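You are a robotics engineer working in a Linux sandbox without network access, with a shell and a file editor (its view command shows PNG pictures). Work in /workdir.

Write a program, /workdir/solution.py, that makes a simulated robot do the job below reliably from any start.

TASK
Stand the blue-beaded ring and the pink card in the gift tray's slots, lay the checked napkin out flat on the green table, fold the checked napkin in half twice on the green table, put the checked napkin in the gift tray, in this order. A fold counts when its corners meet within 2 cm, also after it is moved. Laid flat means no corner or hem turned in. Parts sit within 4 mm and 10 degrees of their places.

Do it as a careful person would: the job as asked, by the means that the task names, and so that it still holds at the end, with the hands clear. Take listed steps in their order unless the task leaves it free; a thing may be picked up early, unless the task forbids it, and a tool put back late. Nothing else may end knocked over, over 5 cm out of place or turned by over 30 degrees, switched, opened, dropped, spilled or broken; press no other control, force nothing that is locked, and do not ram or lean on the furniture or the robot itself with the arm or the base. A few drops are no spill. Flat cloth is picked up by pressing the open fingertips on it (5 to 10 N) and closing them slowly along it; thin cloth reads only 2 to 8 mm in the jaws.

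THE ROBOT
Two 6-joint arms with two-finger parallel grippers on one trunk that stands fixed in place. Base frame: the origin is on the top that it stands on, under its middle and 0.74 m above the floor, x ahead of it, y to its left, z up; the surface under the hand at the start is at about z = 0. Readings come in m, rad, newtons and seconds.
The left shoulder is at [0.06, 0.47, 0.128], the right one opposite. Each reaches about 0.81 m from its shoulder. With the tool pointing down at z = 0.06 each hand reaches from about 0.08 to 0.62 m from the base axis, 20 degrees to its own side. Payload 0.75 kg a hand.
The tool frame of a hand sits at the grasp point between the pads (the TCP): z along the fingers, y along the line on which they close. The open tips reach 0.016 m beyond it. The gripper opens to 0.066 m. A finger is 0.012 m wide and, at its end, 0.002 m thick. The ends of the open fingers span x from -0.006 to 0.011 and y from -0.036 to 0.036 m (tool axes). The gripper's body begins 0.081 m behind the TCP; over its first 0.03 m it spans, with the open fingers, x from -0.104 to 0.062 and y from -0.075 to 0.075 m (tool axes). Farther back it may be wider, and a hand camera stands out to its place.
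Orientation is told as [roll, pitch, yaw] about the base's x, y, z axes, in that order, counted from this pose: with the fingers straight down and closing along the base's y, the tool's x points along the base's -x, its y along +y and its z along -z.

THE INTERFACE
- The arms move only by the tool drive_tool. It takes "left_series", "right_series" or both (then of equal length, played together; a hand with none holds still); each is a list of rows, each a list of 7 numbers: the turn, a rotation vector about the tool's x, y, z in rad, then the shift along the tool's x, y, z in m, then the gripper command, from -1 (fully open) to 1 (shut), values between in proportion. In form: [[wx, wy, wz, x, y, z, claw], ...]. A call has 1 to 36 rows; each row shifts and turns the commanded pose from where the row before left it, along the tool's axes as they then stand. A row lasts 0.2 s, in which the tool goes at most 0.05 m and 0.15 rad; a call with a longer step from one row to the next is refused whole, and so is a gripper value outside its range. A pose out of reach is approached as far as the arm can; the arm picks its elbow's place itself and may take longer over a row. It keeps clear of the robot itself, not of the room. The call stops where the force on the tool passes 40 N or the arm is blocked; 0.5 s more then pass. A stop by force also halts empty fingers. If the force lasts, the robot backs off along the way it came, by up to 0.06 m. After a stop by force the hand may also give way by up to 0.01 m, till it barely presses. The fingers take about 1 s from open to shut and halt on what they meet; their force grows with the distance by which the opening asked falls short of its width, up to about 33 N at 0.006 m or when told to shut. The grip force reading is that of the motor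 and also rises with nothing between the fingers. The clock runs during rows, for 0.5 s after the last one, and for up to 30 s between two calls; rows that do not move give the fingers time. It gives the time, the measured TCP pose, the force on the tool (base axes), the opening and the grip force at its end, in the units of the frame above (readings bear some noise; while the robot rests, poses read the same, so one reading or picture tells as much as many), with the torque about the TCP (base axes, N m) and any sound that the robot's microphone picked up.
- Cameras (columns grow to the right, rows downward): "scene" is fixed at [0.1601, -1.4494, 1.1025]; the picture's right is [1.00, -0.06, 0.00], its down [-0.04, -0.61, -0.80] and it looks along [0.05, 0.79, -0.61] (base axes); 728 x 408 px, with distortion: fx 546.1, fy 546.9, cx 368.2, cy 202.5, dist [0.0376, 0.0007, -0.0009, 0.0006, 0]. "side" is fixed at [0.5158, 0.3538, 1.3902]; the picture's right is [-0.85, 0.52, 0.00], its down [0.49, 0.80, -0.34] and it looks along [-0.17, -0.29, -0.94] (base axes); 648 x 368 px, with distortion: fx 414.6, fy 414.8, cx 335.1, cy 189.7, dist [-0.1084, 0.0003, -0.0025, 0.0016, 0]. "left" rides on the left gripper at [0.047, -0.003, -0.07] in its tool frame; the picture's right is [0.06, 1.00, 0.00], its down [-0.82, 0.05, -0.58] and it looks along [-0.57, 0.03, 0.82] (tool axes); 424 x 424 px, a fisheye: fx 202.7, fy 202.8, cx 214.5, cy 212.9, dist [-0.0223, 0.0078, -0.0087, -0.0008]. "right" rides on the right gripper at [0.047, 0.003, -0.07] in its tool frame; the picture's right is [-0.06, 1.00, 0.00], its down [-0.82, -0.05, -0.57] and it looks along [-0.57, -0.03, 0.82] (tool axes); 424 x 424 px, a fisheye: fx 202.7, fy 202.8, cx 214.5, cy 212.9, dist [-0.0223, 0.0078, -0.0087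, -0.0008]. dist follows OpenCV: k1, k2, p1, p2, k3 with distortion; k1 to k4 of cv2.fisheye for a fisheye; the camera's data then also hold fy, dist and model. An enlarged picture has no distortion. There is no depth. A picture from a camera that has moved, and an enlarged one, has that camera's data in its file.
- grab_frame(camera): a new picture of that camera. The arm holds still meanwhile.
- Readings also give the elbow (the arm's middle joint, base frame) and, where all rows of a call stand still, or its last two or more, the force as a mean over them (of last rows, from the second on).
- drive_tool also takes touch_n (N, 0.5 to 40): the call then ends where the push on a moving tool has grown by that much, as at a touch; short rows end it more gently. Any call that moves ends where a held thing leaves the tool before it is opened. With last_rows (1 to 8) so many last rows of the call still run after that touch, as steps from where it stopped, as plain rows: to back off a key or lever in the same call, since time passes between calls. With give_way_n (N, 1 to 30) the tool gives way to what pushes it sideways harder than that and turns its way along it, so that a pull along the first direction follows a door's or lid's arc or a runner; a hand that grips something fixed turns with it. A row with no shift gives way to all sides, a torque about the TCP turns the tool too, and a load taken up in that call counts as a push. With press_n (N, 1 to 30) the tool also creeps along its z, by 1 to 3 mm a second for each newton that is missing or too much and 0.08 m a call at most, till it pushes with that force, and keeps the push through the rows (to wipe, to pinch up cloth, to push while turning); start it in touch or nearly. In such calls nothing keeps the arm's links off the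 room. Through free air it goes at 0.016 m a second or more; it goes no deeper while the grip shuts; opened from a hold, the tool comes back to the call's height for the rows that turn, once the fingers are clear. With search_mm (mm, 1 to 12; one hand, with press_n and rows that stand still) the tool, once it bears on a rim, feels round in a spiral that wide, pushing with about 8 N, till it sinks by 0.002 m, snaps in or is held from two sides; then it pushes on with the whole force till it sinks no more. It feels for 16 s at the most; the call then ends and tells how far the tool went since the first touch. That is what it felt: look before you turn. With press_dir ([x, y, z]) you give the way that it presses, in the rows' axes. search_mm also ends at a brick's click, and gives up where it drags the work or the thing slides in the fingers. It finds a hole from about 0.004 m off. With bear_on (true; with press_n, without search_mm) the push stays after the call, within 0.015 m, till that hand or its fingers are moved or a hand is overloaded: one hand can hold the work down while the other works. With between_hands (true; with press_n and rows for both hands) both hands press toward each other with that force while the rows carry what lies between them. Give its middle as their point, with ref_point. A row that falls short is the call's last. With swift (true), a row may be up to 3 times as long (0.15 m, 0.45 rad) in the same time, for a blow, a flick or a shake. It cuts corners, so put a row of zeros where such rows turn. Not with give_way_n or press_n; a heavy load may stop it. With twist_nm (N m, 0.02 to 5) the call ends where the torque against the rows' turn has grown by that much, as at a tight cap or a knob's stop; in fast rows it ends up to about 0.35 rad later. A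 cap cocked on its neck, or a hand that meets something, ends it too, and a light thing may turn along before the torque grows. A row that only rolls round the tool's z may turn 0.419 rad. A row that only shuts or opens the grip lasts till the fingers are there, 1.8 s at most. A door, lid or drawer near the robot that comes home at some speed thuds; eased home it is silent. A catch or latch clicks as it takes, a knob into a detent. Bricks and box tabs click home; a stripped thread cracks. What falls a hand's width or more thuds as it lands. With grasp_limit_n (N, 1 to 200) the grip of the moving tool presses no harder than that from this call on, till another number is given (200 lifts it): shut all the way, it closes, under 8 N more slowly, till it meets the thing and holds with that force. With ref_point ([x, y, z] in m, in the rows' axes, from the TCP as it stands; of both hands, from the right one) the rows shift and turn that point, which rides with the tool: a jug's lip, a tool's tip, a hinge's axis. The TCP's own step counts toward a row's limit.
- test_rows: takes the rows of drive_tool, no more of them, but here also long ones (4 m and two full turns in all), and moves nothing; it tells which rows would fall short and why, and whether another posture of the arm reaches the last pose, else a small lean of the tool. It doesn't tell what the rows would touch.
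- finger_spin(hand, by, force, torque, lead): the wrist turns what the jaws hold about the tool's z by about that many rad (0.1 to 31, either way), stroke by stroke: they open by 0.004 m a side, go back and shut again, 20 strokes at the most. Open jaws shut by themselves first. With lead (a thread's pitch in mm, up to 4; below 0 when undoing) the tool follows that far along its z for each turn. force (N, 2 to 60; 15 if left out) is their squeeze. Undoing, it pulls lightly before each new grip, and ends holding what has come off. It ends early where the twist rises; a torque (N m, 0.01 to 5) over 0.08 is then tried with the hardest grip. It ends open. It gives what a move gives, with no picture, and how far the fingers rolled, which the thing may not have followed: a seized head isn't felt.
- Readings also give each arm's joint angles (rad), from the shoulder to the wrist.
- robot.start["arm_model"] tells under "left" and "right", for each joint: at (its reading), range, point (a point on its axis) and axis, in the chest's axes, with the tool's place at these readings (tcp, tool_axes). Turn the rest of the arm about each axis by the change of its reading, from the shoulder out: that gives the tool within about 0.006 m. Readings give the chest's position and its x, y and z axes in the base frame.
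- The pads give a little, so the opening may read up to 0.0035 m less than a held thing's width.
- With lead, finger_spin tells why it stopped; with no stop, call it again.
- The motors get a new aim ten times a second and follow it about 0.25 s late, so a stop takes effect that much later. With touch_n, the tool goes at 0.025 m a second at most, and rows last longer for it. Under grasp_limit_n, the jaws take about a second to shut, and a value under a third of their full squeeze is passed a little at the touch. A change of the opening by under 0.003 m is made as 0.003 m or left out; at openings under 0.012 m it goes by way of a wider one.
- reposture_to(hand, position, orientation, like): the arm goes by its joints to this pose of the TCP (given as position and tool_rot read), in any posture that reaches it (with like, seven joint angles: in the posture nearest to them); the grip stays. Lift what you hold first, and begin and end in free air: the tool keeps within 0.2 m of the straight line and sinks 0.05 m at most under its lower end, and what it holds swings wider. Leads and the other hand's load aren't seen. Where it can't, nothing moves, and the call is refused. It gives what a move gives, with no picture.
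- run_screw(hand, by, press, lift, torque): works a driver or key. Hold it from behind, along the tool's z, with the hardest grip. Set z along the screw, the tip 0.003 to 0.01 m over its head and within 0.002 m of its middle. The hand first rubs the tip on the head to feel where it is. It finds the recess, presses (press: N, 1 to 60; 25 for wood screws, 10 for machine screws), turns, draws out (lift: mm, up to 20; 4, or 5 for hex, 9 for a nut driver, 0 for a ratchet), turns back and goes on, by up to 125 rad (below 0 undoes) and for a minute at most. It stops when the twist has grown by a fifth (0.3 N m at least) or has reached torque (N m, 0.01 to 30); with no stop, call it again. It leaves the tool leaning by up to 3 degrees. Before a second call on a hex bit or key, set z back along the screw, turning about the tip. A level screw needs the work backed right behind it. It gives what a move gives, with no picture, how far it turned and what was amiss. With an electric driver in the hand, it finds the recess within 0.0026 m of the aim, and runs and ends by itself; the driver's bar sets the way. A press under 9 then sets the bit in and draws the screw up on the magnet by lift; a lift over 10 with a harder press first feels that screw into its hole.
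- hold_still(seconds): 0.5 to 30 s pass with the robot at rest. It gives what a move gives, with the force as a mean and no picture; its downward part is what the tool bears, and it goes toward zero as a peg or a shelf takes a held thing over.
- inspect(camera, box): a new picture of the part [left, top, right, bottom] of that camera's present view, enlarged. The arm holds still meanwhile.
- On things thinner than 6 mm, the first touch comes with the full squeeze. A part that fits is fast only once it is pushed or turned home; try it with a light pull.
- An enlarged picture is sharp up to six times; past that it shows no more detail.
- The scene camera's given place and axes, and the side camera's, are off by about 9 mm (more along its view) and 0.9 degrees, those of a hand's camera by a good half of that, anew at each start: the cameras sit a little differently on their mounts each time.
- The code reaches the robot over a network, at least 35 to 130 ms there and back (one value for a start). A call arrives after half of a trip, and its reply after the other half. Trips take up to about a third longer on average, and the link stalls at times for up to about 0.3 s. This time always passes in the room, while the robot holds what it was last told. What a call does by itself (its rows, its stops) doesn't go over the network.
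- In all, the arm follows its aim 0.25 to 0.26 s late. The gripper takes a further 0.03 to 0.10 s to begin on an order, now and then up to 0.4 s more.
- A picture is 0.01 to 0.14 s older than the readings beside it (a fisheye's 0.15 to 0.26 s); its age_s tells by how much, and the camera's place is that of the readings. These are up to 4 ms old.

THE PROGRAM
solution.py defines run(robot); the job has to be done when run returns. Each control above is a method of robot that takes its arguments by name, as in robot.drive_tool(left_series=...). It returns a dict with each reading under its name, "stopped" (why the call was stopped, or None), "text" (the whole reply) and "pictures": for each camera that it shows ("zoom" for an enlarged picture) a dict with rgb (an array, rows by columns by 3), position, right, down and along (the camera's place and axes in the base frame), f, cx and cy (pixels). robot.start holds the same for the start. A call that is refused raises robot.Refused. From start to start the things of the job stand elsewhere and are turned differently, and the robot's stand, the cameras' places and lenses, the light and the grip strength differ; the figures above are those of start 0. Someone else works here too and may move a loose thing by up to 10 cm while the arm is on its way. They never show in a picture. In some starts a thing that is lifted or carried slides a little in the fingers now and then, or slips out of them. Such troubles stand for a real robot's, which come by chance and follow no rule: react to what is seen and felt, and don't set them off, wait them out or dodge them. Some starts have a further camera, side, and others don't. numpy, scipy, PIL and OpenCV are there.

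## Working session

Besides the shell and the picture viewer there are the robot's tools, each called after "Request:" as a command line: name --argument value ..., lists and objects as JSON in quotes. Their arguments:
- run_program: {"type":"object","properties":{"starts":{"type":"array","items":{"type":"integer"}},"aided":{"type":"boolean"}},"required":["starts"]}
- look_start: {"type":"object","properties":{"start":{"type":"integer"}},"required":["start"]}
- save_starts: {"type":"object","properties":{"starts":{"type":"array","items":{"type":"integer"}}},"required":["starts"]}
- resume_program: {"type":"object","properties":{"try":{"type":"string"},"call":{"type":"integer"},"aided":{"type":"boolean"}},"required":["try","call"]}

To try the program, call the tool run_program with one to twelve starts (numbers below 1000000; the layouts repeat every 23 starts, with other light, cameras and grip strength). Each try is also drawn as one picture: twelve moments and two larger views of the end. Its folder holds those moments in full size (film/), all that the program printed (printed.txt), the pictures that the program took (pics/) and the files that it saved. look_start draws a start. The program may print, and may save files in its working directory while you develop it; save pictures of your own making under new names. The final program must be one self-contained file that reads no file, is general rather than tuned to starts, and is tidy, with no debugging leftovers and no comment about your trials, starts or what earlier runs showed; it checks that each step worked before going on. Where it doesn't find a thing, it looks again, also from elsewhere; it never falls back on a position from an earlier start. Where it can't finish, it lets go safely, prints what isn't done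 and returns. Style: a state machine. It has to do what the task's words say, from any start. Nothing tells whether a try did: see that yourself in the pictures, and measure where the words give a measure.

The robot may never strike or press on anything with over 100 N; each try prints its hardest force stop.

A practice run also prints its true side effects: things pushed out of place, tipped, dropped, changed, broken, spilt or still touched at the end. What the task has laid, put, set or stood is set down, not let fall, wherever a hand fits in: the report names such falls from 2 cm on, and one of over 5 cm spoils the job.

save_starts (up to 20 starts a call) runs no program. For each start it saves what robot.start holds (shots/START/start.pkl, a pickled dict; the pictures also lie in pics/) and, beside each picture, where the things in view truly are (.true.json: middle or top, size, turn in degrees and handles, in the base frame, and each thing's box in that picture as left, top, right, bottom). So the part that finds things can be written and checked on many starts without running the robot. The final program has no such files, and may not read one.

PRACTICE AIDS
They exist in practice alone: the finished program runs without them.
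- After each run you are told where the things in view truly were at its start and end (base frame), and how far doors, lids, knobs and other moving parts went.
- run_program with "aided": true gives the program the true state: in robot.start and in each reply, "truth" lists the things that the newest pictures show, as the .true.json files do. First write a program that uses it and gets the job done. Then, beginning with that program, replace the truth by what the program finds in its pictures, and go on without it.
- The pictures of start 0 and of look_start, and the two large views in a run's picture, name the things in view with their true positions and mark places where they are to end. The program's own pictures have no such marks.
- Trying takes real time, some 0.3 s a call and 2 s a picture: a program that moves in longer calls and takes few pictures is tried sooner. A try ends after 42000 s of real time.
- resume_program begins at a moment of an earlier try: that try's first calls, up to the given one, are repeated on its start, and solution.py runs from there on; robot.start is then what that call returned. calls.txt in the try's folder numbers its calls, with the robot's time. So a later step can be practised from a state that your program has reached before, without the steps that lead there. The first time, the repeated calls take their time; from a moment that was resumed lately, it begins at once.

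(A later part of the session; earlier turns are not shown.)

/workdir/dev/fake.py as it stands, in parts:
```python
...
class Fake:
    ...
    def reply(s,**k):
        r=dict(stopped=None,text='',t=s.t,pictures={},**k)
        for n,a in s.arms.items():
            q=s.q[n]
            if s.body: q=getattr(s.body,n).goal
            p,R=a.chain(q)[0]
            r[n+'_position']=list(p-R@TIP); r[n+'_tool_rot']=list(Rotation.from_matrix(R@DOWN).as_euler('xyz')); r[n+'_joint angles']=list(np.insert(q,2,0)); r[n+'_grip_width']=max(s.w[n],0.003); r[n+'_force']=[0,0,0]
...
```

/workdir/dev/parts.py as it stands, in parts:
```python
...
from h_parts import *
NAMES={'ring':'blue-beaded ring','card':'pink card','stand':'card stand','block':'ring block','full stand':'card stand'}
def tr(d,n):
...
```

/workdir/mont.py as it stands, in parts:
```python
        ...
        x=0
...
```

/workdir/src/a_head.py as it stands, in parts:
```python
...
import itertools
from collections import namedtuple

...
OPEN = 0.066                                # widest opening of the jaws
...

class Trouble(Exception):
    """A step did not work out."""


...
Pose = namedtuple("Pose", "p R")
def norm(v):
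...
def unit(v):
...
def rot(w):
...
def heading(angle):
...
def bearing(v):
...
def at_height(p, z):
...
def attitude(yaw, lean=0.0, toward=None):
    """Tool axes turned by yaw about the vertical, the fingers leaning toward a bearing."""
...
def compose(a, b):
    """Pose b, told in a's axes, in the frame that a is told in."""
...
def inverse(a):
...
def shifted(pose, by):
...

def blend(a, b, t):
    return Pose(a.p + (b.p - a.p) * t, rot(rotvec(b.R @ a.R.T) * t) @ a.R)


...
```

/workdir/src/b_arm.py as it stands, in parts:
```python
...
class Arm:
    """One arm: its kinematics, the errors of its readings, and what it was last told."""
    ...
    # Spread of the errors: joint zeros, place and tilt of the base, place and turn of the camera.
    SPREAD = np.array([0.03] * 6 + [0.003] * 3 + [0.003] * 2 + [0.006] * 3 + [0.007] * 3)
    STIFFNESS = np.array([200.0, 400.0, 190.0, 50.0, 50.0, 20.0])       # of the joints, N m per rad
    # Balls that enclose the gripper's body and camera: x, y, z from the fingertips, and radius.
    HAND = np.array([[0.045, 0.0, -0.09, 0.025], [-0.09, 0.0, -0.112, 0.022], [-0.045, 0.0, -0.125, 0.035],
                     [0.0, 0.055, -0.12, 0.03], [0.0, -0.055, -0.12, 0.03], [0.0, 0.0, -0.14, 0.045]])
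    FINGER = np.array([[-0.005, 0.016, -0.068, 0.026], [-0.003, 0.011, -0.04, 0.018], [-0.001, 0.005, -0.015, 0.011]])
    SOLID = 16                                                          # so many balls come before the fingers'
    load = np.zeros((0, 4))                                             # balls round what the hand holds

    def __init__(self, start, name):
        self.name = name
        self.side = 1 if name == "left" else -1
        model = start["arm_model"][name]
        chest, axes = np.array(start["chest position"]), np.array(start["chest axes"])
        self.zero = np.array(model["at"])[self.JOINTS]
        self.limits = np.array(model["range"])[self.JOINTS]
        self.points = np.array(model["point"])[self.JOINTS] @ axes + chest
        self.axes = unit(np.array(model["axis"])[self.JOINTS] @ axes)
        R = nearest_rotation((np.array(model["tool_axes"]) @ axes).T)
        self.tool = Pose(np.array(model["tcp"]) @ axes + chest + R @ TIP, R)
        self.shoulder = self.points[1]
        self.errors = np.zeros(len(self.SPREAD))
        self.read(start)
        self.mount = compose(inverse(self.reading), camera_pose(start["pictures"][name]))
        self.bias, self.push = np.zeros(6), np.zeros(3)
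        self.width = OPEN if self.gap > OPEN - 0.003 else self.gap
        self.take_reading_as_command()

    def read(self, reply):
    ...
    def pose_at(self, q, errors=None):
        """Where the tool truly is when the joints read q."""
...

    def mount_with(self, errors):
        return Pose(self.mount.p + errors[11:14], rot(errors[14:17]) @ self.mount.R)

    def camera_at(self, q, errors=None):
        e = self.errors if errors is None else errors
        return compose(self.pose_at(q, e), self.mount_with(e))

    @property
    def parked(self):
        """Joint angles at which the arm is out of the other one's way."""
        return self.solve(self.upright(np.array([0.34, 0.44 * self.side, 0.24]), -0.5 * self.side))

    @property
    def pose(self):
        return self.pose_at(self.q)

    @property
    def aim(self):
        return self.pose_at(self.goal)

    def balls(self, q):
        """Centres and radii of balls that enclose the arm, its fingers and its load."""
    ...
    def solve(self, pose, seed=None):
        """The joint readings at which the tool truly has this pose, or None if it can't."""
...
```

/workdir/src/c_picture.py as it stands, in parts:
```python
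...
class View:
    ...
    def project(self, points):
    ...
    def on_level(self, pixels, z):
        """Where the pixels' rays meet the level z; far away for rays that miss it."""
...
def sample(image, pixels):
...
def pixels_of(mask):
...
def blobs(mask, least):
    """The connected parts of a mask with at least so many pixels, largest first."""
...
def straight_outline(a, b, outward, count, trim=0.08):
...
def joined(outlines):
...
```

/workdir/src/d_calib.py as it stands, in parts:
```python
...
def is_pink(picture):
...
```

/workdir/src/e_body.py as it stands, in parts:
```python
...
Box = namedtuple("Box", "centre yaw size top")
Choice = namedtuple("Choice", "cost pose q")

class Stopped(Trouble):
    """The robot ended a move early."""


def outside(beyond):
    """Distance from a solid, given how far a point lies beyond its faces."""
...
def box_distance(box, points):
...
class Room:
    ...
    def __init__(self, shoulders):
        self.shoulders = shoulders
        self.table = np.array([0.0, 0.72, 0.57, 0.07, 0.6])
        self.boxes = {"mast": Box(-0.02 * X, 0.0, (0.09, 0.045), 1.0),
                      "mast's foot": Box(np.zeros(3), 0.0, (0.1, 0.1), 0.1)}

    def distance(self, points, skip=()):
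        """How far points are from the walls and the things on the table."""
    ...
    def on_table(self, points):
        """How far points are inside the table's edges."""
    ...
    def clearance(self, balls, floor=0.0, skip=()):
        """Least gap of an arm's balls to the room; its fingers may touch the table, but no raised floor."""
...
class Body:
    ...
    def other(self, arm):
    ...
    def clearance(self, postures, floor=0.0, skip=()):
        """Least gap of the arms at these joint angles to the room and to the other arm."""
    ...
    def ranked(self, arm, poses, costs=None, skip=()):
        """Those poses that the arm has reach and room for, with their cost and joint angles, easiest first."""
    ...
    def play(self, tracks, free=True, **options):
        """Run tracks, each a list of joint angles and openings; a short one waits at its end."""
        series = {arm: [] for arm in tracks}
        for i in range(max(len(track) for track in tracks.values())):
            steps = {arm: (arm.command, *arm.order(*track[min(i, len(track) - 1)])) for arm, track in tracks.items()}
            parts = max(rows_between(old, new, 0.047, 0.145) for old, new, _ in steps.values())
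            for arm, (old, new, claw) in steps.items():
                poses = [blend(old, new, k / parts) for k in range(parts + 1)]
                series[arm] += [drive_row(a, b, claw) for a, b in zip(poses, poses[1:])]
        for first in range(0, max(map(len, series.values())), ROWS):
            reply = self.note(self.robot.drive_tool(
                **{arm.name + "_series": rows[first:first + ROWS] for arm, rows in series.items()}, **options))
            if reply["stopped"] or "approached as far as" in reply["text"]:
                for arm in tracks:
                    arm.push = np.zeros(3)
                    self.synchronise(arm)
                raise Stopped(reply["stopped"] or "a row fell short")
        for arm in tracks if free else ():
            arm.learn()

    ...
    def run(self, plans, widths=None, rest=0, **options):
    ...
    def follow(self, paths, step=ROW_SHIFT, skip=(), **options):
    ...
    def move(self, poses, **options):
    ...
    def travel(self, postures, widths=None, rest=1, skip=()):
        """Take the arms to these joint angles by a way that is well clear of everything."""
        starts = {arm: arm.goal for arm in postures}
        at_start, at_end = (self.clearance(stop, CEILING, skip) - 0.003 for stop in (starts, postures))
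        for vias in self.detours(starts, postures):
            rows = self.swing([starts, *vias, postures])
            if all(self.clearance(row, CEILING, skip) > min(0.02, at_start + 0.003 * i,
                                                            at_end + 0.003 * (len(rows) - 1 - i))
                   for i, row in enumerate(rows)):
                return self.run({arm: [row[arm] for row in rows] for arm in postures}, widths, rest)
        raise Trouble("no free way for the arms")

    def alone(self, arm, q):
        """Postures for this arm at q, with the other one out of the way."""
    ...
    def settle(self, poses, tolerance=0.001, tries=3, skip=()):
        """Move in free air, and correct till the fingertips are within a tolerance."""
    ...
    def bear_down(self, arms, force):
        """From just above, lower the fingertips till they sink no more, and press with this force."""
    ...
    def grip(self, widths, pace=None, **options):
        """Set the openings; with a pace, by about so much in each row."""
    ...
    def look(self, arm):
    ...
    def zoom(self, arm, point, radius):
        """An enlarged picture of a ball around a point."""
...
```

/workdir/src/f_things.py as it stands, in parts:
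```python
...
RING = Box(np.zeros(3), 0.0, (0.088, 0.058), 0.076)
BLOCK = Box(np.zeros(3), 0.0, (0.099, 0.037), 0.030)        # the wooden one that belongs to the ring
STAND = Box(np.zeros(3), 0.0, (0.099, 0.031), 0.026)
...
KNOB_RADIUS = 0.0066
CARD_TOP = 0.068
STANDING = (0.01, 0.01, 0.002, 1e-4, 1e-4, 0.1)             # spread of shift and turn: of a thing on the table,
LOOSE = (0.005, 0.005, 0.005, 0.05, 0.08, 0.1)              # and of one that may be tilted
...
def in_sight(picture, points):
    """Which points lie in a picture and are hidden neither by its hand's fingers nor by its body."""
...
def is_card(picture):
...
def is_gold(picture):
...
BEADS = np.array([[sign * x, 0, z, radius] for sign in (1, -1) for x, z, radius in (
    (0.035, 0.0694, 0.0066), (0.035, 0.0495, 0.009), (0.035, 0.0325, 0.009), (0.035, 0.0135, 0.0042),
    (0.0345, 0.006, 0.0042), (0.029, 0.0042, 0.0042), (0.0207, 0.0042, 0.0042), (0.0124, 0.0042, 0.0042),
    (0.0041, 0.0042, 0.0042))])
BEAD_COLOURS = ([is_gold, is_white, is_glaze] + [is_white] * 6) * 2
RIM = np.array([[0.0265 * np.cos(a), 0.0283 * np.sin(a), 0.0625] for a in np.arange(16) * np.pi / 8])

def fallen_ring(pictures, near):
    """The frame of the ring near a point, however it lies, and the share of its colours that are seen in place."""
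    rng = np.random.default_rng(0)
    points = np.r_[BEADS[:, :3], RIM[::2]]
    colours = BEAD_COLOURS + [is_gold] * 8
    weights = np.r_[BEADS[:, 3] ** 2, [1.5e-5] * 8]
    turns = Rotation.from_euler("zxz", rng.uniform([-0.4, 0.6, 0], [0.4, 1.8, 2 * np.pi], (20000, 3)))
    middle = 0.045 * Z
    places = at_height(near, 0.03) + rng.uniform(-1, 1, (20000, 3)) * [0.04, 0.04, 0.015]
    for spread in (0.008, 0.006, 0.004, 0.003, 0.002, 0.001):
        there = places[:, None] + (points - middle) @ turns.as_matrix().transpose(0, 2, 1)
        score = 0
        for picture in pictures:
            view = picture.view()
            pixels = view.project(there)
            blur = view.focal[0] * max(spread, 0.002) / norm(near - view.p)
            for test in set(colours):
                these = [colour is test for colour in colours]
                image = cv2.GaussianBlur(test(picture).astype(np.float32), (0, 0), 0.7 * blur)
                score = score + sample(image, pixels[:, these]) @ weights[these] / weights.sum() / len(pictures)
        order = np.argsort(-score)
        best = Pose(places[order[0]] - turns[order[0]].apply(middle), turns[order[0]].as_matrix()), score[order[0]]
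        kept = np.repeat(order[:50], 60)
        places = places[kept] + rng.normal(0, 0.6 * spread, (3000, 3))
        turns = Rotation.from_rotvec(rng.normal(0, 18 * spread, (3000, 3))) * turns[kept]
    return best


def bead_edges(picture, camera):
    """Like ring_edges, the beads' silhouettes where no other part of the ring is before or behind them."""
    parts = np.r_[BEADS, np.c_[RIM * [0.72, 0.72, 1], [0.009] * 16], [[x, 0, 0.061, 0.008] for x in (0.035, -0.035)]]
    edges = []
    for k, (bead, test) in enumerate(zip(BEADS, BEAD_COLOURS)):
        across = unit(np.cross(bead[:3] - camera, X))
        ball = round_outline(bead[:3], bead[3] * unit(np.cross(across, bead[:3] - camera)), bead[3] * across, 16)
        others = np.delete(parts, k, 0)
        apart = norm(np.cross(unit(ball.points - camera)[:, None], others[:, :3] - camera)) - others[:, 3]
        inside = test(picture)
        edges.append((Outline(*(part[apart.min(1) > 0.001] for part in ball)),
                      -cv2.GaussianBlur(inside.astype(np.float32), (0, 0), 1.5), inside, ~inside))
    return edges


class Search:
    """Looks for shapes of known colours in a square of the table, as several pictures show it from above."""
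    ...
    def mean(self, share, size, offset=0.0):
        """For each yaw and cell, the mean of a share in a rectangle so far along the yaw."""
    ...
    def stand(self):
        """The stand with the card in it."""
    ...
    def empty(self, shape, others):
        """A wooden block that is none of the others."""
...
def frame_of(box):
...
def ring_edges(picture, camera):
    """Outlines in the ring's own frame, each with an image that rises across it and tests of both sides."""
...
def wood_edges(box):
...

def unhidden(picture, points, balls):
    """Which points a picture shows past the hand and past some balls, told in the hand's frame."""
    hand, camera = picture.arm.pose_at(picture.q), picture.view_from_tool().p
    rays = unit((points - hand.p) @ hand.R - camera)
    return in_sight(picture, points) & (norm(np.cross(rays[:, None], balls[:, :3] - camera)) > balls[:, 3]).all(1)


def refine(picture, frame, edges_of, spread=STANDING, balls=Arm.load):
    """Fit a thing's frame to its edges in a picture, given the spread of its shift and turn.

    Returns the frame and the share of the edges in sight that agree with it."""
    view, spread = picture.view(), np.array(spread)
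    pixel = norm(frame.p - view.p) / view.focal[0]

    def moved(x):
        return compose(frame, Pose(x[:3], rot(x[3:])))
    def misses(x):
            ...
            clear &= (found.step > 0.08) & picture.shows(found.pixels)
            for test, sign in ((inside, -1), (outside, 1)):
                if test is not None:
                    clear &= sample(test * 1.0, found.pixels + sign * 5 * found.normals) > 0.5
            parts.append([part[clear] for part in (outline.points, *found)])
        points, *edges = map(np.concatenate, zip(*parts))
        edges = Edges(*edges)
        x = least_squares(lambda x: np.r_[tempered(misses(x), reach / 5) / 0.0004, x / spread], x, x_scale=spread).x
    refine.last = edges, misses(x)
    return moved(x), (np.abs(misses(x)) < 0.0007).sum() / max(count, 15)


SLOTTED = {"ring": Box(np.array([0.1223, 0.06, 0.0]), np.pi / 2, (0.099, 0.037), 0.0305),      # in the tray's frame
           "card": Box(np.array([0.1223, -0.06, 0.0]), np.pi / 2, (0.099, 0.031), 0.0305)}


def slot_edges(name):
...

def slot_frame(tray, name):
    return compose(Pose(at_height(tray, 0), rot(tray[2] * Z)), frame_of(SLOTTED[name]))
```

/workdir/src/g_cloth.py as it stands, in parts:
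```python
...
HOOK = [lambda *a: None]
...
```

```bash
cd /workdir && cat runs/022_start6/out.txt | cut -c1-200; cat runs/021_start6/out.txt | cut -c1-260; cat runs/012_start6/out.txt | cut -c1-250 | grep -v "taut 0"; python mont.py 4 330 runs/021_start6/v/*top.png runs/021_start6/v/*end_side.png runs/022_start6/v/*end_s*.png
```

```text
Pose(p=array([ 0.311 , -0.0349,  0.005 ]), R=array([[-0.076 , -0.9971,  0.    ],
       [-0.9971,  0.076 ,  0.    ],
       [ 0.    ,  0.    , -1.    ]]))
  down   gap 0.0479 tip [312 -36   4] [399  92   5] [402  98   1] [403  93   1] [408  77   1] worst 21 top 0.023
  shut   gap 0.0043 tip [313 -36   4] [399  80   6] [402  89   2] [404  92   1] [408  75   1] worst 17 top 0.032
  go     gap 0.0022 tip [ 306 -119   56] [373 -11   5] [375  -2   2] [378   1   1] [383 -17   1] worst 18 top 0.068
  go     gap 0.0022 tip [ 304 -248   59] [ 370 -138    5] [ 372 -132    2] [ 377 -126    1] [ 383 -143    1] worst 18 top 0.07
  go     gap 0.0022 tip [ 305 -339   54] [ 365 -218   11] [ 369 -215    7] [ 372 -211    6] [ 377 -227    6] worst 16 top 0.066
  go     gap 0.0022 tip [ 304 -399   18] [ 368 -268   10] [ 372 -265    7] [ 374 -261    6] [ 380 -277    6] worst 17 top 0.04
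  open   gap 0.0473 tip [ 304 -405    9] [ 369 -268   10] [ 373 -267    7] [ 374 -264    6] [ 380 -280    6] worst 17 top 0.034
  end    gap 0.0476 tip [ 269 -360  220] [ 369 -270   11] [ 373 -269    7] [ 374 -266    6] [ 380 -281    6] worst 16 top 0.035
[(array([0.2413, 0.0027, 0.005 ]), array([ 0.4349,  0.0062, -0.9004])), (array([ 0.3761, -0.0009,  0.005 ]), array([ 0.,  0., -1.]))]
 press [[0.2, 0.4, 0.4], [0.1, 0.6, -1.6]] [np.float64(10.0), np.float64(14.0)]
 shut [0.0032, 0.0056] [0.0032, 0.0024]
taut t 212.7 call 136 real 105 [[0.389, 0.094, 0.068], [0.373, 0.092, 0.042], [0.378, 0.054, 0.046], [0.385, 0.048, 0.054]] 0.07 0.224
laid t 218.5 call 139 real 151 [[0.384, 0.128, 0.006], [0.386, 0.134, 0.002], [0.387, 0.131, 0.001], [0.393, 0.116, 0.001]] 0.25 0.025
fold1 t 230.8 call 148 real 204 [[0.4, 0.092, 0.005], [0.402, 0.098, 0.001], [0.403, 0.093, 0.001], [0.408, 0.076, 0.001]] 0.25 0.023
area 0.02938 (array([[ 0.2224, -0.0542,  0.002 ],
       [ 0.3957, -0.0674,  0.002 ],
       [ 0.4023,  0.0998,  0.002 ],
       [ 0.2299,  0.1161,  0.002 ]]), np.float64(0.003763466891286106))
CHECKPOINT fold1 call 150 t 230.8 real 208
a t 125.3 call 79 real 4 [[0.481, 0.156, 0.002], [0.283, 0.176, 0.001], [0.275, -0.164, 0.001], [0.489, -0.173, 0.001]] 0.79 0.014
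 press [[-0.6, 0.1, -2.6], [-1.1, -0.5, -1.2]] [np.float64(14.0), np.float64(9.0)]
 shut [0.0031, 0.0019] [0.0024, 0.0019]
span 0.3326516340041321
it0 t 164.8 call 104 real 264 [[0.575, 0.137, 0.002], [0.247, 0.166, 0.001], [0.217, -0.17, 0.002], [0.558, -0.194, 0.009]] 0.97 0.01
area 0.11599599999999999 (array([[ 0.2177, -0.1703,  0.002 ],
       [ 0.5614, -0.1913,  0.002 ],
       [ 0.5761,  0.1474,  0.002 ],
       [ 0.2458,  0.1745,  0.002 ]]), np.float64(0.009043962929493419))
CHECKPOINT it0 call 104 t 164.8 real 264
 press [[-2.7, -0.6, -1.5], [-0.7, -0.0, -1.6]] [np.float64(11.0), np.float64(8.0)]
 shut [0.0024, 0.0044] [0.0024, 0.002]
fold0 t 193.2 call 124 real 431 [[0.39, 0.161, 0.004], [0.39, 0.168, 0.001], [0.386, -0.174, 0.001], [0.393, -0.173, 0.003]] 0.5 0.016
area 0.059156 (array([[ 0.2208,  0.176 ,  0.002 ],
       [ 0.2257, -0.1697,  0.002 ],
       [ 0.3962, -0.1733,  0.002 ],
       [ 0.3921,  0.1707,  0.002 ]]), np.float64(0.004244402502613166))
CHECKPOINT fold0 call 124 t 193.2 real 431
 press [[-0.6, -0.3, 0.4], [0.1, -0.6, -1.8]] [np.float64(12.0), np.float64(13.0)]
 shut [0.0053, 0.0027] [0.0049, 0.0019]
Traceback (most recent call last):
  File "/workdir/dev/aided.py", line 56, in run
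    try: go(robot)
         ~~^^^^^^^
  File "solution.py", line 24, in run
    fold(b,lay)
    ~~~~^^^^^^^
  File "/workdir/src/g_cloth.py", line 255, in fold
    open_along(body, body.arms, -lay.back, 0.03, 0.03)
    ~~~~~~~~~~^^^^^^^^^^^^^^^^^^^^^^^^^^^^^^^^^^^^^^^^
  File "/workdir/src/g_cloth.py", line 92, in open_along
    body.move({arm: shifted(arm.aim, way * further) for arm in arms}, step=0.008, free=False)
    ~~~~~~~~~^^^^^^^^^^^^^^^^^^^^^^^^^^^^^^^^^^^^^^^^^^^^^^^^^^^^^^^^^^^^^^^^^^^^^^^^^^^^^^^^
  File "/workdir/src/e_body.py", line 129, in move
    self.follow({arm: [pose] for arm, pose in poses.items()}, **options)
    ~~~~~~~~~~~^^^^^^^^^^^^^^^^^^^^^^^^^^^^^^^^^^^^^^^^^^^^^^^^^^^^^^^^^
  File "/workdir/src/e_body.py", line 126, in follow
    self.run(self.plan(paths, {arm: arm.goal for arm in paths}, step, skip), **options)
             ~~~~~~~~~^^^^^^^^^^^^^^^^^^^^^^^^^^^^^^^^^^^^^^^^^^^^^^^^^^^^^
  File "/workdir/src/e_body.py", line 118, in plan
    raise Trouble(f"no way through {[pose.p.round(2).tolist() for pose in poses.values()]}")
a_head.Trouble: no way through [[0.24, -0.12, 0.02], [0.37, -0.11, 0.01]]
```

View /workdir/pics/m.png

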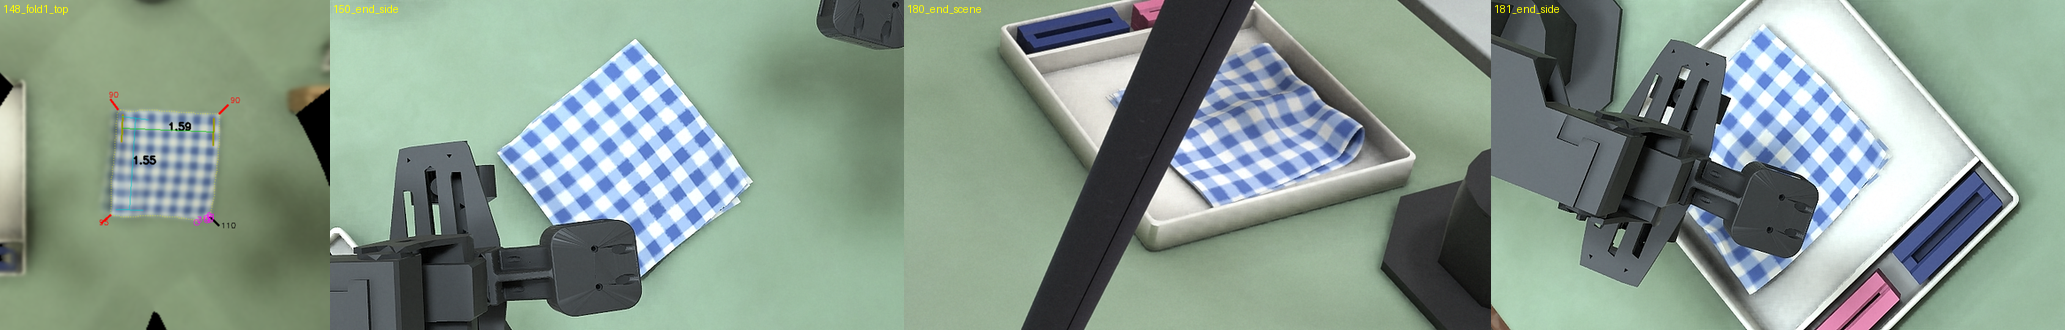

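```bash
cd /workdir && cp -r src /tmp/src_old && python - <<'EOF'
import re
def sub(path,a,b,n=1):
    s=open(path).read(); assert a in s,(path,a); open(path,'w').write(s.replace(a,b,n))
P='src/a_head.py'
sub(P,'from collections import namedtuple','from collections import Counter, namedtuple')
sub(P,'''def blend(a, b, t):''','''def backed(pose, by):
    """A hand's pose, drawn back along its fingers."""
    return shifted(pose, -by * pose.R[:, 2])


def blend(a, b, t):''')
sub(P,'''class Trouble(Exception):
    """A step did not work out."""
''','''HOOK = [lambda *a, **k: None]  # dev
LOG = lambda *a, **k: HOOK[0](*a, **k)  # dev


class Trouble(Exception):
    """A step did not work out."""


class NoWay(Trouble):
    """A move was not made, for lack of reach or room."""


class Stopped(Trouble):
    """The robot ended a move early."""


class Lost(Stopped):
    """What a hand held has left it."""
''')
P='src/b_arm.py'
sub(P,'''    load = np.zeros((0, 4))                                             # balls round what the hand holds
''','''    NO_BALLS = np.zeros((0, 4))
''')
sub(P,'''        self.bias, self.push = np.zeros(6), np.zeros(3)
''','''        self.bias, self.push = np.zeros(6), np.zeros(3)
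        self.cargo = None                   # the rigid thing in the hand
''')
sub(P,'''    @property
    def pose(self):''','''    @property
    def load(self):
        """Balls round the cargo."""
        return self.cargo.balls if self.cargo else self.NO_BALLS

    @property
    def pose(self):''')
P='src/e_body.py'
sub(P,'''class Stopped(Trouble):
    """The robot ended a move early."""


''','')
sub(P,'''        self.table = np.array([0.0, 0.72, 0.57, 0.07, 0.6])
''','''        self.table = np.array([0.0, 0.72, 0.57, 0.07, 0.6])
        self.frames = {}
''')
sub(P,'''                raise Stopped(reply["stopped"] or "a row fell short")''','''                why = reply["stopped"] or "a row fell short"
                raise Lost(why) if "left the tool" in why else Stopped(why)''')
sub(P,'raise Trouble(f"no way through','raise NoWay(f"no way through')
sub(P,'raise Trouble("no free way for the arms")','raise NoWay("no free way for the arms")')

P='src/f_things.py'
s=open(P).read()
a=s.index('def fallen_ring'); b=s.index('def bead_edges')
s=s[:a]+'''def ring_near(pictures, near):
    """The frame of the ring near a point, however it lies, and the share of its colours that are seen in place."""
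    rng = np.random.default_rng(0)
    points = np.r_[BEADS[:, :3], RIM[::2]]
    colours = BEAD_COLOURS + [is_gold] * 8
    weights = np.r_[BEADS[:, 3] ** 2, [1.5e-5] * 8]
    middle, found = 0.045 * Z, []
    for tilts, height, count in (((-0.1, 0.1), 0.05, 4000), ((0.6, 1.8), 0.03, 20000)):
        turns = Rotation.from_euler("yxz", rng.uniform([-0.3, tilts[0], 0], [0.3, tilts[1], 2 * np.pi], (count, 3)))
        places = at_height(near, height) + rng.uniform(-1, 1, (count, 3)) * [0.04, 0.04, 0.015]
        for spread in (0.008, 0.006, 0.004, 0.003, 0.002, 0.001):
            there = places[:, None] + (points - middle) @ turns.as_matrix().transpose(0, 2, 1)
            score = 0
            for picture in pictures:
                view = picture.view()
                pixels = view.project(there)
                blur = 0.7 * view.focal[0] * max(spread, 0.002) / norm(near - view.p)
                for test in (is_gold, is_white, is_glaze):
                    these = [colour is test for colour in colours]
                    image = cv2.GaussianBlur(test(picture).astype(np.float32), (0, 0), blur)
                    score = score + sample(image, pixels[:, these]) @ weights[these] / weights.sum() / len(pictures)
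            order = np.argsort(-score)
            R = turns[order[0]].as_matrix()
            best = Pose(places[order[0]] - R @ middle, R), score[order[0]]
            kept = np.repeat(order[:50], 60)
            places = places[kept] + rng.normal(0, 0.6 * spread, (3000, 3))
            turns = Rotation.from_rotvec(rng.normal(0, 18 * spread, (3000, 3))) * turns[kept]
        found.append(best)
    return max(found, key=lambda best: best[1])


def spot_any_ring(pictures, room):
    """The ring's frame, be it standing or fallen, from where the newest pictures show gold; or None."""
    places = []
    for picture in pictures[-2:]:
        for blob in blobs(ndimage.binary_dilation(is_gold(picture), iterations=6), 200):
            place = picture.view().on_level(pixels_of(blob).mean(0), 0.04)
            if room.on_table(place) > 0.02 and all(norm(place - other) > 0.03 for other in places):
                places.append(place)
    for place in places[:4]:
        showing = sorted((picture for picture in pictures if in_sight(picture, place)),
                         key=lambda picture: norm(picture.view().p - place))[:3]
        if len(showing) > 1:
            frame, score = ring_near(showing, place)
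            LOG('any ring', frame, score)
            if score > 0.4:
                return frame
    return None


'''+s[b:]
s=s.replace('balls=Arm.load','balls=Arm.NO_BALLS').replace('    refine.last = edges, misses(x)\n','    refine.last = edges, misses(x)  # dev\n')
s=s.replace('''def unhidden(''','''def card_edges(picture, camera):
    """Like ring_edges, the card's sides and top; its frame lies in the middle of its lower edge."""
    half, top = CARD_SIZE[0] / 2 * X, CARD_SIZE[1] * Z
    outline = joined([straight_outline(top - half, top + half, Z, 24, 0.04)]
                     + [straight_outline(top + side * half, 0.4 * top + side * half, side * X, 10) for side in (1, -1)])
    card = is_card(picture) & ~is_pink(picture)
    return [(outline, -cv2.GaussianBlur(card.astype(np.float32), (0, 0), 1.5), card, ~card)]


def unhidden(''')
s=s.replace('CARD_TOP = 0.068\n','CARD_SIZE = (0.078, 0.060)\nCARD_FOOT, CARD_TOP = 0.008, 0.068                          # heights of its edges in the stand\n')
s=s.replace('''def slot_frame(tray, name):
    return compose(Pose(at_height(tray, 0), rot(tray[2] * Z)), frame_of(SLOTTED[name]))''','''def in_tray(tray, box):
    """A box that is told in the tray's frame, in the base frame."""
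    return box._replace(centre=at_height(tray, 0) + rot(tray[2] * Z) @ box.centre, yaw=box.yaw + tray[2])''')
s=s.replace('''SLOTTED = {"ring": Box(np.array([0.1223, 0.06, 0.0]), np.pi / 2, (0.099, 0.037), 0.0305),      # in the tray's frame
           "card": Box(np.array([0.1223, -0.06, 0.0]), np.pi / 2, (0.099, 0.031), 0.0305)}
''','''# In the tray's frame: its parts, and its slotted blocks, each with its x toward the other.
TRAY_PARTS = {"bed": Box(-0.025 * X, 0.0, (0.24, 0.24), 0.005),
              "slots": Box(0.1225 * X, 0.0, (0.055, 0.25), 0.031),
              "near rim": Box(-0.1475 * X, 0.0, (0.005, 0.25), 0.031),
              "left rim": Box(0.1225 * Y, 0.0, (0.3, 0.005), 0.031),
              "right rim": Box(-0.1225 * Y, 0.0, (0.3, 0.005), 0.031)}
SLOTTED = {"ring": Box(0.1223 * X + 0.06 * Y, -np.pi / 2, (0.099, 0.037), 0.0305),
           "card": Box(0.1223 * X - 0.06 * Y, np.pi / 2, (0.099, 0.031), 0.0305)}
''')
open(P,'w').write(s)
EOF
cat > src/h_parts.py <<'EOF'
from g_cloth import *

# ---------------------------------------------------------------------------- handling the rigid things

FOOT = 0.078                    # length of the ring's and the card's lower edge
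SLOT_LIP, SLOT_FLOOR = 0.025, 0.013

# A hand's pose in a thing's frame, with the opening beforehand and the width that is held.
Grasp = namedtuple("Grasp", "awkward pose opening width")
# A thing's place in the room, its shape, its height with all on it, its edges, how it may lie, and its grasps.
Item = namedtuple("Item", "place shape top edges spread grasps")
# A thing in a hand: its name, its frame in the hand's, balls round it, and the grasp.
Cargo = namedtuple("Cargo", "name held balls grasp")


def grasps_across(height, depths, opening, width, offsets=(0.0,), askews=(0.0,)):
    """Grasps that close across a thing's length at a height, with the fingertips so much deeper; handiest first."""
    grasps = []
    for lean, depth, offset, askew, turn in itertools.product(np.arange(-12, 13) * 0.075, depths, offsets, askews, (0, np.pi)):
        R = attitude(turn + askew, lean)
        if offset * R[0, 2] < 0.015:
            awkward = 4 * lean ** 2 + 0.5 * lean + 4 * abs(askew) + 40 * abs(offset) + 80 * (depths[0] - depth)
            grasps.append(Grasp(awkward, Pose(offset * X + height * Z + depth * R[:, 2], R), opening, width))
    return sorted(grasps, key=lambda grasp: grasp.awkward)


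def grasps_of_posts():
    """Grasps of the two large beads of either post, from aslant, that pass under the medallion."""
    grasps = []
    for rank, (outward, lean) in enumerate(np.radians([(45, 50), (40, 46), (40, 56), (55, 53)])):
        for side, face, turn in itertools.product((1, -1), (1, -1), (0, np.pi)):
            toward = -face * (np.pi / 2 + side * outward)
            R = attitude(toward + turn, lean, toward)
            grasps.append(Grasp(0.3 * rank + 0.1 * turn, Pose([side * 0.035, 0, 0.041] + 0.005 * R[:, 2], R), 0.028, 0.018))
    return sorted(grasps, key=lambda grasp: grasp.awkward)


def fallen_ring_edges(picture, camera):
    return bead_edges(picture, camera) + ring_edges(picture, camera)[:int(camera[2] > RING.top + 0.02)]


STAND_GRASPS = grasps_across(0.017, [0.008], 0.044, 0.031, offsets=(0.0, 0.03, -0.03))
ITEMS = {"ring": Item("ring", RING, RING.top, ring_edges, STANDING,
                      grasps_across(0.0625, [0.026, 0.012], OPEN, 0.058, askews=(0, 0.25, -0.25, 0.45, -0.45))),
         "fallen ring": Item("ring", RING._replace(size=(0.088, 0.08)), 0.06, fallen_ring_edges, LOOSE, grasps_of_posts()),
         "card": Item("stand", STAND, CARD_TOP, wood_edges(STAND), STANDING,
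                      grasps_across(0.05, [0.018, 0.006], 0.02, 0.001, offsets=(0.0, 0.025, -0.025))),
         "full stand": Item("stand", STAND, CARD_TOP, wood_edges(STAND), STANDING, STAND_GRASPS),
         "stand": Item("stand", STAND, STAND.top, wood_edges(STAND), STANDING, STAND_GRASPS),
         "block": Item("block", BLOCK, BLOCK.top, wood_edges(BLOCK), STANDING,
                       grasps_across(0.018, [0.008], 0.052, 0.037, offsets=(0.0, 0.03, -0.03)))}


def look_at(body, arm, target, toward, distance=0.17):
    """A list with a picture of the table round a point, the fingers leaning about toward a bearing; or an empty one."""
    poses, costs = [], []
    for lean, way, turn in itertools.product((0.1, 0.4, 0.7), np.arange(0, 6, np.pi / 4), (0, 1.2, -1.2)):
        R = attitude(bearing(target - arm.shoulder) + turn, lean, way)
        poses.append(Pose(at_height(target, 0.04) - R @ [arm.mount.p[0], 0, distance], R))
        costs.append(3 * norm(lean * heading(way) - 0.35 * heading(toward)))
    for choice in body.ranked(arm, poses, costs)[:4]:
        try:
            body.travel(body.alone(arm, choice.q), widths={arm: OPEN})
            return [body.look(arm)]
        except NoWay:
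            continue
    return []


def spot(room, name, pictures, centre, side):
    """A thing's frame in a square round a point, as these pictures show it; or None."""
    search, item = Search(pictures, room, centre, side), ITEMS[name]
    if name == "ring":
        box = search.ring()
    elif name in ("card", "full stand"):
        box = search.stand()
    else:
        box = search.empty(item.shape, [box for key, box in room.boxes.items() if key in {"stand", "block"} - {item.place}])
    return box and frame_of(box)


def has_fallen(frame):
    return frame.R[2, 2] < 0.9


def note_place(room, name, frame):
    item = ITEMS["fallen ring" if name.endswith("ring") and has_fallen(frame) else name.replace("fallen ", "")]
    middle = frame.p + frame.R[:, 2] * item.shape.top / 2
    room.frames[item.place] = frame
    room.boxes[item.place] = Box(at_height(middle, 0), bearing(frame.R[:, 0]), item.shape.size, item.top + max(frame.p[2], 0))


def find(body, name, near):
    """Find a thing by looking round a point in widening circles."""
    room, pictures = body.room, []
    places = [near + radius * heading(angle) for radius, angles in ((0, (0, 0)), (0.12, (0, 2, 4)), (0.3, range(6)))
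              for angle in angles]
    for k, place in enumerate(place for place in places if room.on_table(place) > 0.03):
        arm = min(body.arms, key=lambda arm: norm(place - arm.shoulder))
        pictures += look_at(body, arm, place, bearing(place - arm.shoulder) + 1.5 * (-1) ** k)
        if len(pictures) > 1:
            frame = spot_any_ring(pictures, room) if name == "ring" else spot(room, name, pictures, near, 0.4 if k < 4 else 0.8)
            if frame is None:
                continue
            if name == "ring" and not has_fallen(frame):
                frame = level(frame, frame.p[2] if box_distance(room.boxes["slots"], at_height(frame.p, 0)) < 0 else 0)
            elif name != "ring" and ITEMS[name].place in room.frames:
                frame = max(both_ways(frame), key=lambda way: way.R[:, 0] @ room.frames[ITEMS[name].place].R[:, 0])
            return note_place(room, name, frame)
    raise Trouble(f"the {name} is nowhere to be seen")


def level(frame, z):
    return Pose(at_height(frame.p, z), rot(bearing(frame.R[:, 0]) * Z))


def both_ways(frame, lift=0.0):
    return [compose(frame, Pose(lift * Z, rot(turn * Z))) for turn in (0, np.pi)]


def best_fit(picture, frame, edges, spread, slides=False):
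    """Like refine; for a thing that may have slid in the fingers, also from where it may have slid to."""
    best = refine(picture, frame, edges, spread)
    for x, z in itertools.product((0, 0.012, -0.012), (-0.006, -0.02)) if slides else ():
        if best[1] < 0.7:
            best = max(best, refine(picture, shifted(frame, frame.R @ [x, 0, z]), edges, spread), key=lambda fit: fit[1])
    return best


def measure(body, arm, name, frame, spread=None):
    """A thing's frame as a close look shows it, or None if it isn't about there."""
    item = ITEMS[name]
    picture = body.zoom(arm, frame.p + frame.R[:, 2] * (item.top - 0.02 if name == "fallen ring" else item.shape.top - 0.01), 0.065)
    seen, agreeing = best_fit(picture, frame, item.edges, spread or item.spread, slides=arm.cargo is not None)
    LOG('fit', picture, name, seen, agreeing, frame)
    return seen if agreeing > (0.3 if name == "fallen ring" else 0.45) else None


def cargo_of(name, grasp, frame_in_hand):
    """A thing in the hand. The card is given by its stand's frame, and lies flat between the pads."""
    held = frame_in_hand
    if name == "card":
        up, across = unit(held.R[:, 2] * [1, 0, 1]), np.sign(held.R[1, 1]) * Y
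        held = Pose(held.p * [1, 0, 1] + CARD_FOOT * up, np.array([np.cross(across, up), across, up]).T)
    ring = name.endswith("ring")
    length, radius, foot = (0.092, 0.011, 0) if ring else (FOOT + 0.004, 0.008, 0) if name == "card" else (0.108, 0.018, -0.004)
    top = RING.top if ring else ITEMS[name].top
    balls = np.array([[x, 0, z, radius] for x in np.linspace(radius - length / 2, length / 2 - radius, 5)
                      for z in np.linspace(foot + radius, max(top - radius, foot + radius), 4)] + [[0, 0, 0.062, 0.03]] * ring)
    return Cargo(name, held, np.c_[held.p + balls[:, :3] @ held.R.T, balls[:, 3]], grasp)


def clear_of(name, frame, pose):
    """How far a hand has to draw back from a grasp till its fingertips are above the thing."""
    return (ITEMS[name].top + max(frame.p[2], 0) + 0.002 - pose.p[2]) / -pose.R[2, 2]


def plan_carry(body, arm, start, goals, skip=()):
    """Joint angles that carry the cargo from a posture to one of these frames, as low as the way allows.

    Frames near the first one are preferred."""
    name, origin = arm.cargo.name, arm.pose_at(start)
    loose = [*skip, "napkin", "bed", "slots", ITEMS[name].place]
    ends = body.ranked(arm, [compose(goal, inverse(arm.cargo.held)) for goal in goals],
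                       [100 * norm(goal.p - goals[0].p) for goal in goals], ["napkin", ITEMS[name].place])
    skip = [*skip] if name == "card" else [*skip, ITEMS[name].place]
    for rise, aside, (_, end, _) in itertools.product((0.016, 0.04, 0.065, 0.1), (0, 0.06, -0.06, 0.13, -0.13), ends[:5]):
        z = max(origin.p[2] + rise, end.p[2])
        first, last = Pose(at_height(origin.p, z), origin.R), Pose(at_height(end.p, z), end.R)
        middle = shifted(blend(first, last, 0.5), aside * np.cross(Z, unit(last.p - first.p)))
        try:
            up = body.plan({arm: [first]}, {arm: start}, 0.008, loose)[arm]
            if body.clearance({arm: up[-1]}, skip=skip) < 0.004:
                continue
            over = body.plan({arm: [middle, last]}, {arm: up[-1]}, 0.025, skip)[arm]
            if min(body.clearance({arm: q}, skip=skip) for q in over) > 0.004:
                return up + over + body.plan({arm: [end]}, {arm: over[-1]}, 0.008, loose)[arm]
        except NoWay:
            continue
    raise NoWay(f"no free way to carry the {name}")


def choose_grasp(body, arm, name, goals):
    """The handiest grasp by which a hand can take a thing, and carry it to one of its goals if it has any; or None."""
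    item, frame, width = ITEMS[name], body.room.frames[ITEMS[name].place], arm.width
    skip, choices = [item.place, "napkin", "bed"], []
    try:
        for grasp in item.grasps:
            pose, arm.width = compose(frame, grasp.pose), grasp.opening
            if sum(choice.cost < grasp.awkward for choice in choices) > 3 or pose.R[2, 2] > -0.55:
                continue
            here = [body.ranked(arm, [backed(pose, by)], skip=skip) for by in (0, clear_of(name, frame, pose) + 0.025)]
            there = all(here) and body.ranked(arm, [compose(goal, grasp.pose) for goal in goals or [frame]],
                                              [100 * norm(goal.p - goals[0].p) for goal in goals] or None, skip)
            if there:
                choices.append(Choice(grasp.awkward + here[0][0].cost + there[0].cost, grasp, here[0][0].q))
        for _, grasp, q in sorted(choices, key=lambda choice: choice.cost)[:5]:
            arm.width, arm.cargo = grasp.width, cargo_of(name, grasp, inverse(grasp.pose))
            try:
                if not goals or plan_carry(body, arm, q, goals, ["arms"]):
                    return grasp
            except NoWay:
                continue
        return None
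    finally:
        arm.width, arm.cargo = width, None


def take(body, arm, name, grasp):
    """Close in on a thing, measuring it on the way, and grasp it."""
    item, room = ITEMS[name], body.room
    frame, skip = room.frames[item.place], [item.place, "napkin", "bed"]
    clear = clear_of(name, frame, compose(frame, grasp.pose))
    above = arm.solve(backed(compose(frame, grasp.pose), clear + 0.025))
    body.travel(body.alone(arm, above), widths={arm: grasp.opening})
    for stops, step in (([clear + 0.012, clear], 0.006), ([0.0], 0.008)):
        frame = measure(body, arm, name, frame)
        if frame is None:
            raise Trouble(f"the {name} is not where it was")
        note_place(room, name, frame)
        body.follow({arm: [backed(compose(frame, grasp.pose), by) for by in stops]}, step=step, rest=1, skip=skip)
    LOG('at', arm, compose(inverse(compose(frame, grasp.pose)), arm.pose))
    body.grip({arm: max(grasp.width - 0.012, 0.0)})
    LOG('gripped', arm)
    frame = -0.004 < arm.gap - grasp.width < 0.002 and measure(body, arm, name, frame, LOOSE if item.place == "ring" else None)
    if not frame:
        body.grip({arm: grasp.opening})
        body.move({arm: backed(arm.aim, clear + 0.025)}, step=0.015, skip=skip)
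        raise Trouble(f"the grasp of the {name} missed")
    note_place(room, "stand" if name == "card" else name, frame)
    arm.cargo = cargo_of(name, grasp, compose(inverse(arm.pose), frame))


def check_cargo(body, arm):
    """Measure anew how the cargo sits in the hand."""
    name, held, _, grasp = arm.cargo
    seen = measure(body, arm, name, compose(arm.pose, held), LOOSE)
    if seen is None:
        raise Trouble(f"the {name} is not in the hand as it was grasped")
    arm.cargo = cargo_of(name, grasp, compose(inverse(arm.pose), seen))


def carry(body, arm, goals):
    plan = plan_carry(body, arm, arm.goal, goals)
    if arm.cargo.name != "card":
        body.room.boxes.pop(ITEMS[arm.cargo.name].place, None)
    body.run({arm: plan}, rest=1)


def let_go(body, arm):
    """Open the jaws, draw back and note where the cargo stands; returns its frame."""
    name, held, _, grasp = arm.cargo
    frame = compose(arm.pose, held)
    arm.cargo = None
    if name != "card":
        note_place(body.room, name, frame)
    body.grip({arm: grasp.opening}, pace=0.004)
    arm.push = np.zeros(3)
    body.move({arm: backed(arm.aim, clear_of(name.replace("fallen ", ""), frame, arm.aim) + 0.025)}, step=0.012,
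              skip=[ITEMS[name].place, "napkin", "bed", "slots"])
    return frame


def put_down(body, arm):
    """Stand the cargo on the table right below."""
    name, held = arm.cargo.name, arm.cargo.held
    frame = compose(arm.aim, held)
    body.follow({arm: [compose(level(frame, z), inverse(held)) for z in (0.008, 0.002)]},
                step=0.004, free=False, skip=["napkin"])
    body.bear_down([arm], 3)
    LOG('down', arm, compose(arm.pose, held))
    note_place(body.room, name, level(let_go(body, arm), 0.0))


def bring(body, arm, name, goals):
    """Move a thing to one of its goals; tells whether this hand can."""
    if arm.cargo is None:
        grasp = choose_grasp(body, arm, name, goals)
        if grasp is None:
            return False
        take(body, arm, name, grasp)
    carry(body, arm, goals)
    check_cargo(body, arm)
    put_down(body, arm)
    return True


def away_from(arm, frame, distances):
    """A frame, shifted along the table by these distances from an arm's shoulder."""
    return [shifted(frame, distance * unit(at_height(frame.p - arm.shoulder, 0))) for distance in distances]


def drag_stand(body, arm):
    """Draw the stand out from beside an arm's base, by the card in it."""
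    grasp = choose_grasp(body, arm, "card", [])
    if grasp is None:
        raise Trouble("the card is out of reach")
    take(body, arm, "card", grasp)
    start, end = away_from(arm, body.room.frames["stand"], (0.0, 0.05))
    arm.cargo = None
    body.move({arm: shifted(arm.aim, end.p - start.p)}, step=0.006, free=False, rest=1, skip=["stand", "napkin"])
    note_place(body.room, "full stand", end)
    body.grip({arm: grasp.opening}, pace=0.004)
    body.move({arm: backed(arm.aim, clear_of("card", end, arm.aim) + 0.025)}, step=0.012, skip=["stand", "napkin"])


def hand_over_places(room, name):
    """Frames just above free table between the hands."""
    places = [np.array([x, y, 0.0]) for x in (0.26, 0.21, 0.31, 0.36) for y in (-0.01, -0.06)]
    place = max(places, key=lambda p: min(room.distance(p, [ITEMS[name].place]), 0.12) - 0.1 * norm(p - places[0]))
    return [Pose(place + 0.012 * Z, rot(yaw * Z)) for yaw in np.arange(0, 6.2, np.pi / 4)]


# ---------------------------------------------------------------------------- the tray's slots


def insert(body, arm, slot):
    """Sweep one end of the cargo down into the slot and against the slot's end, right it and lower it.

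    Tells whether it came to rest on the slot's floor; if not, it is lifted out again."""
    held = max(both_ways(arm.cargo.held), key=lambda way: (arm.pose.R @ way.R[:, 0]) @ slot.R[:, 0])

    def pose(along, z, tilt):
        corner = Pose(np.array([FOOT / 2 + along, 0, z]), rot(tilt * Y))
        return compose(compose(compose(slot, corner), Pose(-FOOT / 2 * X, np.eye(3))), inverse(held))

    def state(tag):  # dev
        LOG('slot', arm, tag, compose(inverse(slot), compose(compose(arm.pose, held), Pose(FOOT / 2 * X, np.eye(3)))))

    skip, tilt, dip = ["slots", "bed", ITEMS[arm.cargo.name].place], 0.12, SLOT_LIP - 0.005
    body.follow({arm: [pose(-0.03, 0.042, tilt), pose(-0.026, 0.034, tilt)]}, step=0.005, rest=1, skip=skip)
    body.settle({arm: pose(-0.023, 0.033, tilt)}, tries=2, skip=skip)
    state('hover')  # dev
    body.follow({arm: [pose(-0.007, SLOT_LIP - 0.002, tilt), pose(0.0025, dip, tilt)]}, step=0.002, free=False, skip=skip)
    state('slid')  # dev
    body.follow({arm: [pose(0.0025, dip, t) for t in np.linspace(tilt, 0, 7)[1:]] + [pose(0.0025, dip - 0.003, 0.0)]},
                step=0.002, free=False, skip=skip)
    body.move({arm: pose(0.0, SLOT_FLOOR + 0.001, 0.0)}, step=0.002, free=False, skip=skip)
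    body.bear_down([arm], 2)
    state('home')  # dev
    if compose(arm.pose, held).p[2] < SLOT_FLOOR + 0.003:
        return True
    arm.push = np.zeros(3)
    body.move({arm: pose(0.0, 0.046, 0.0)}, step=0.005, rest=1, skip=skip)
    return False


def measure_slot(body, arm, name, slot):
    """The slot's frame as the hand that holds its part sees it."""
    beside = at_height(slot.p - compose(arm.pose, arm.cargo.held).p, 0)
    picture = body.zoom(arm, slot.p + 0.03 * Z + beside, 0.05)
    seen, agreeing = refine(picture, slot, slot_edges(name), (0.005, 0.005, 0.001, 1e-4, 1e-4, 0.02), arm.load)
    LOG('fit', picture, 'slot', seen, agreeing, slot)
    return Pose(at_height(seen.p, 0), seen.R) if agreeing > 0.5 else None


def slot_in(body, arm, name, slot):
    """Stand a part in its slot. Returns the slot's frame as seen, or None if this hand can't take the part."""
    if arm.cargo is None:
        grasp = choose_grasp(body, arm, name, both_ways(slot, 0.046))
        if grasp is None:
            return None
        take(body, arm, name, grasp)
    short = -0.03 * np.sign(arm.cargo.held.R[0, 0]) * X * (name == "ring")
    carry(body, arm, [compose(frame, Pose(short, np.eye(3))) for frame in both_ways(slot, 0.046)])
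    if name == "ring":
        check_cargo(body, arm)
    slot = measure_slot(body, arm, name, slot) or slot
    if not insert(body, arm, slot):
        raise Trouble(f"the {name} did not go home in its slot")
    let_go(body, arm)
    if name == "card":
        body.room.boxes["card"] = Box(slot.p, bearing(slot.R[:, 0]), (FOOT, 0.01), SLOT_FLOOR + CARD_SIZE[1])
    return slot


def is_seated(frame, slot):
    middle = compose(inverse(slot), compose(frame, Pose(0.034 * Z, np.eye(3))))
    return norm(middle.p - (SLOT_FLOOR + 0.034) * Z) < 0.0038 and min(abs(middle.R[0, 0]), middle.R[2, 2]) > 0.99


def card_in_slot(body, arm, slot):
    """The card's frame as seen from over the napkin's bed, or None if it isn't about in its slot."""
    across = np.cross(slot.R[:, 0], Z)
    choices = body.ranked(arm, [Pose(slot.p - 0.07 * across + 0.11 * Z, attitude(bearing(across), lean)) for lean in (0, 0.2, 0.4)])
    body.travel(body.alone(arm, choices[0].q), widths={arm: OPEN})
    picture = body.zoom(arm, slot.p + 0.05 * Z, 0.07)
    block, agreeing = refine(picture, slot, slot_edges("card"), (0.003, 0.003, 0.001, 1e-4, 1e-4, 0.02))
    seen, agreeing = refine(picture, shifted(slot, SLOT_FLOOR * Z), card_edges, (0.005, 0.002, 0.005, 0.05, 0.08, 0.03))
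    LOG('fit', picture, 'card', seen, agreeing, shifted(slot, SLOT_FLOOR * Z))
    return seen if agreeing > 0.45 else None
EOF
```

```text
(no output)
```

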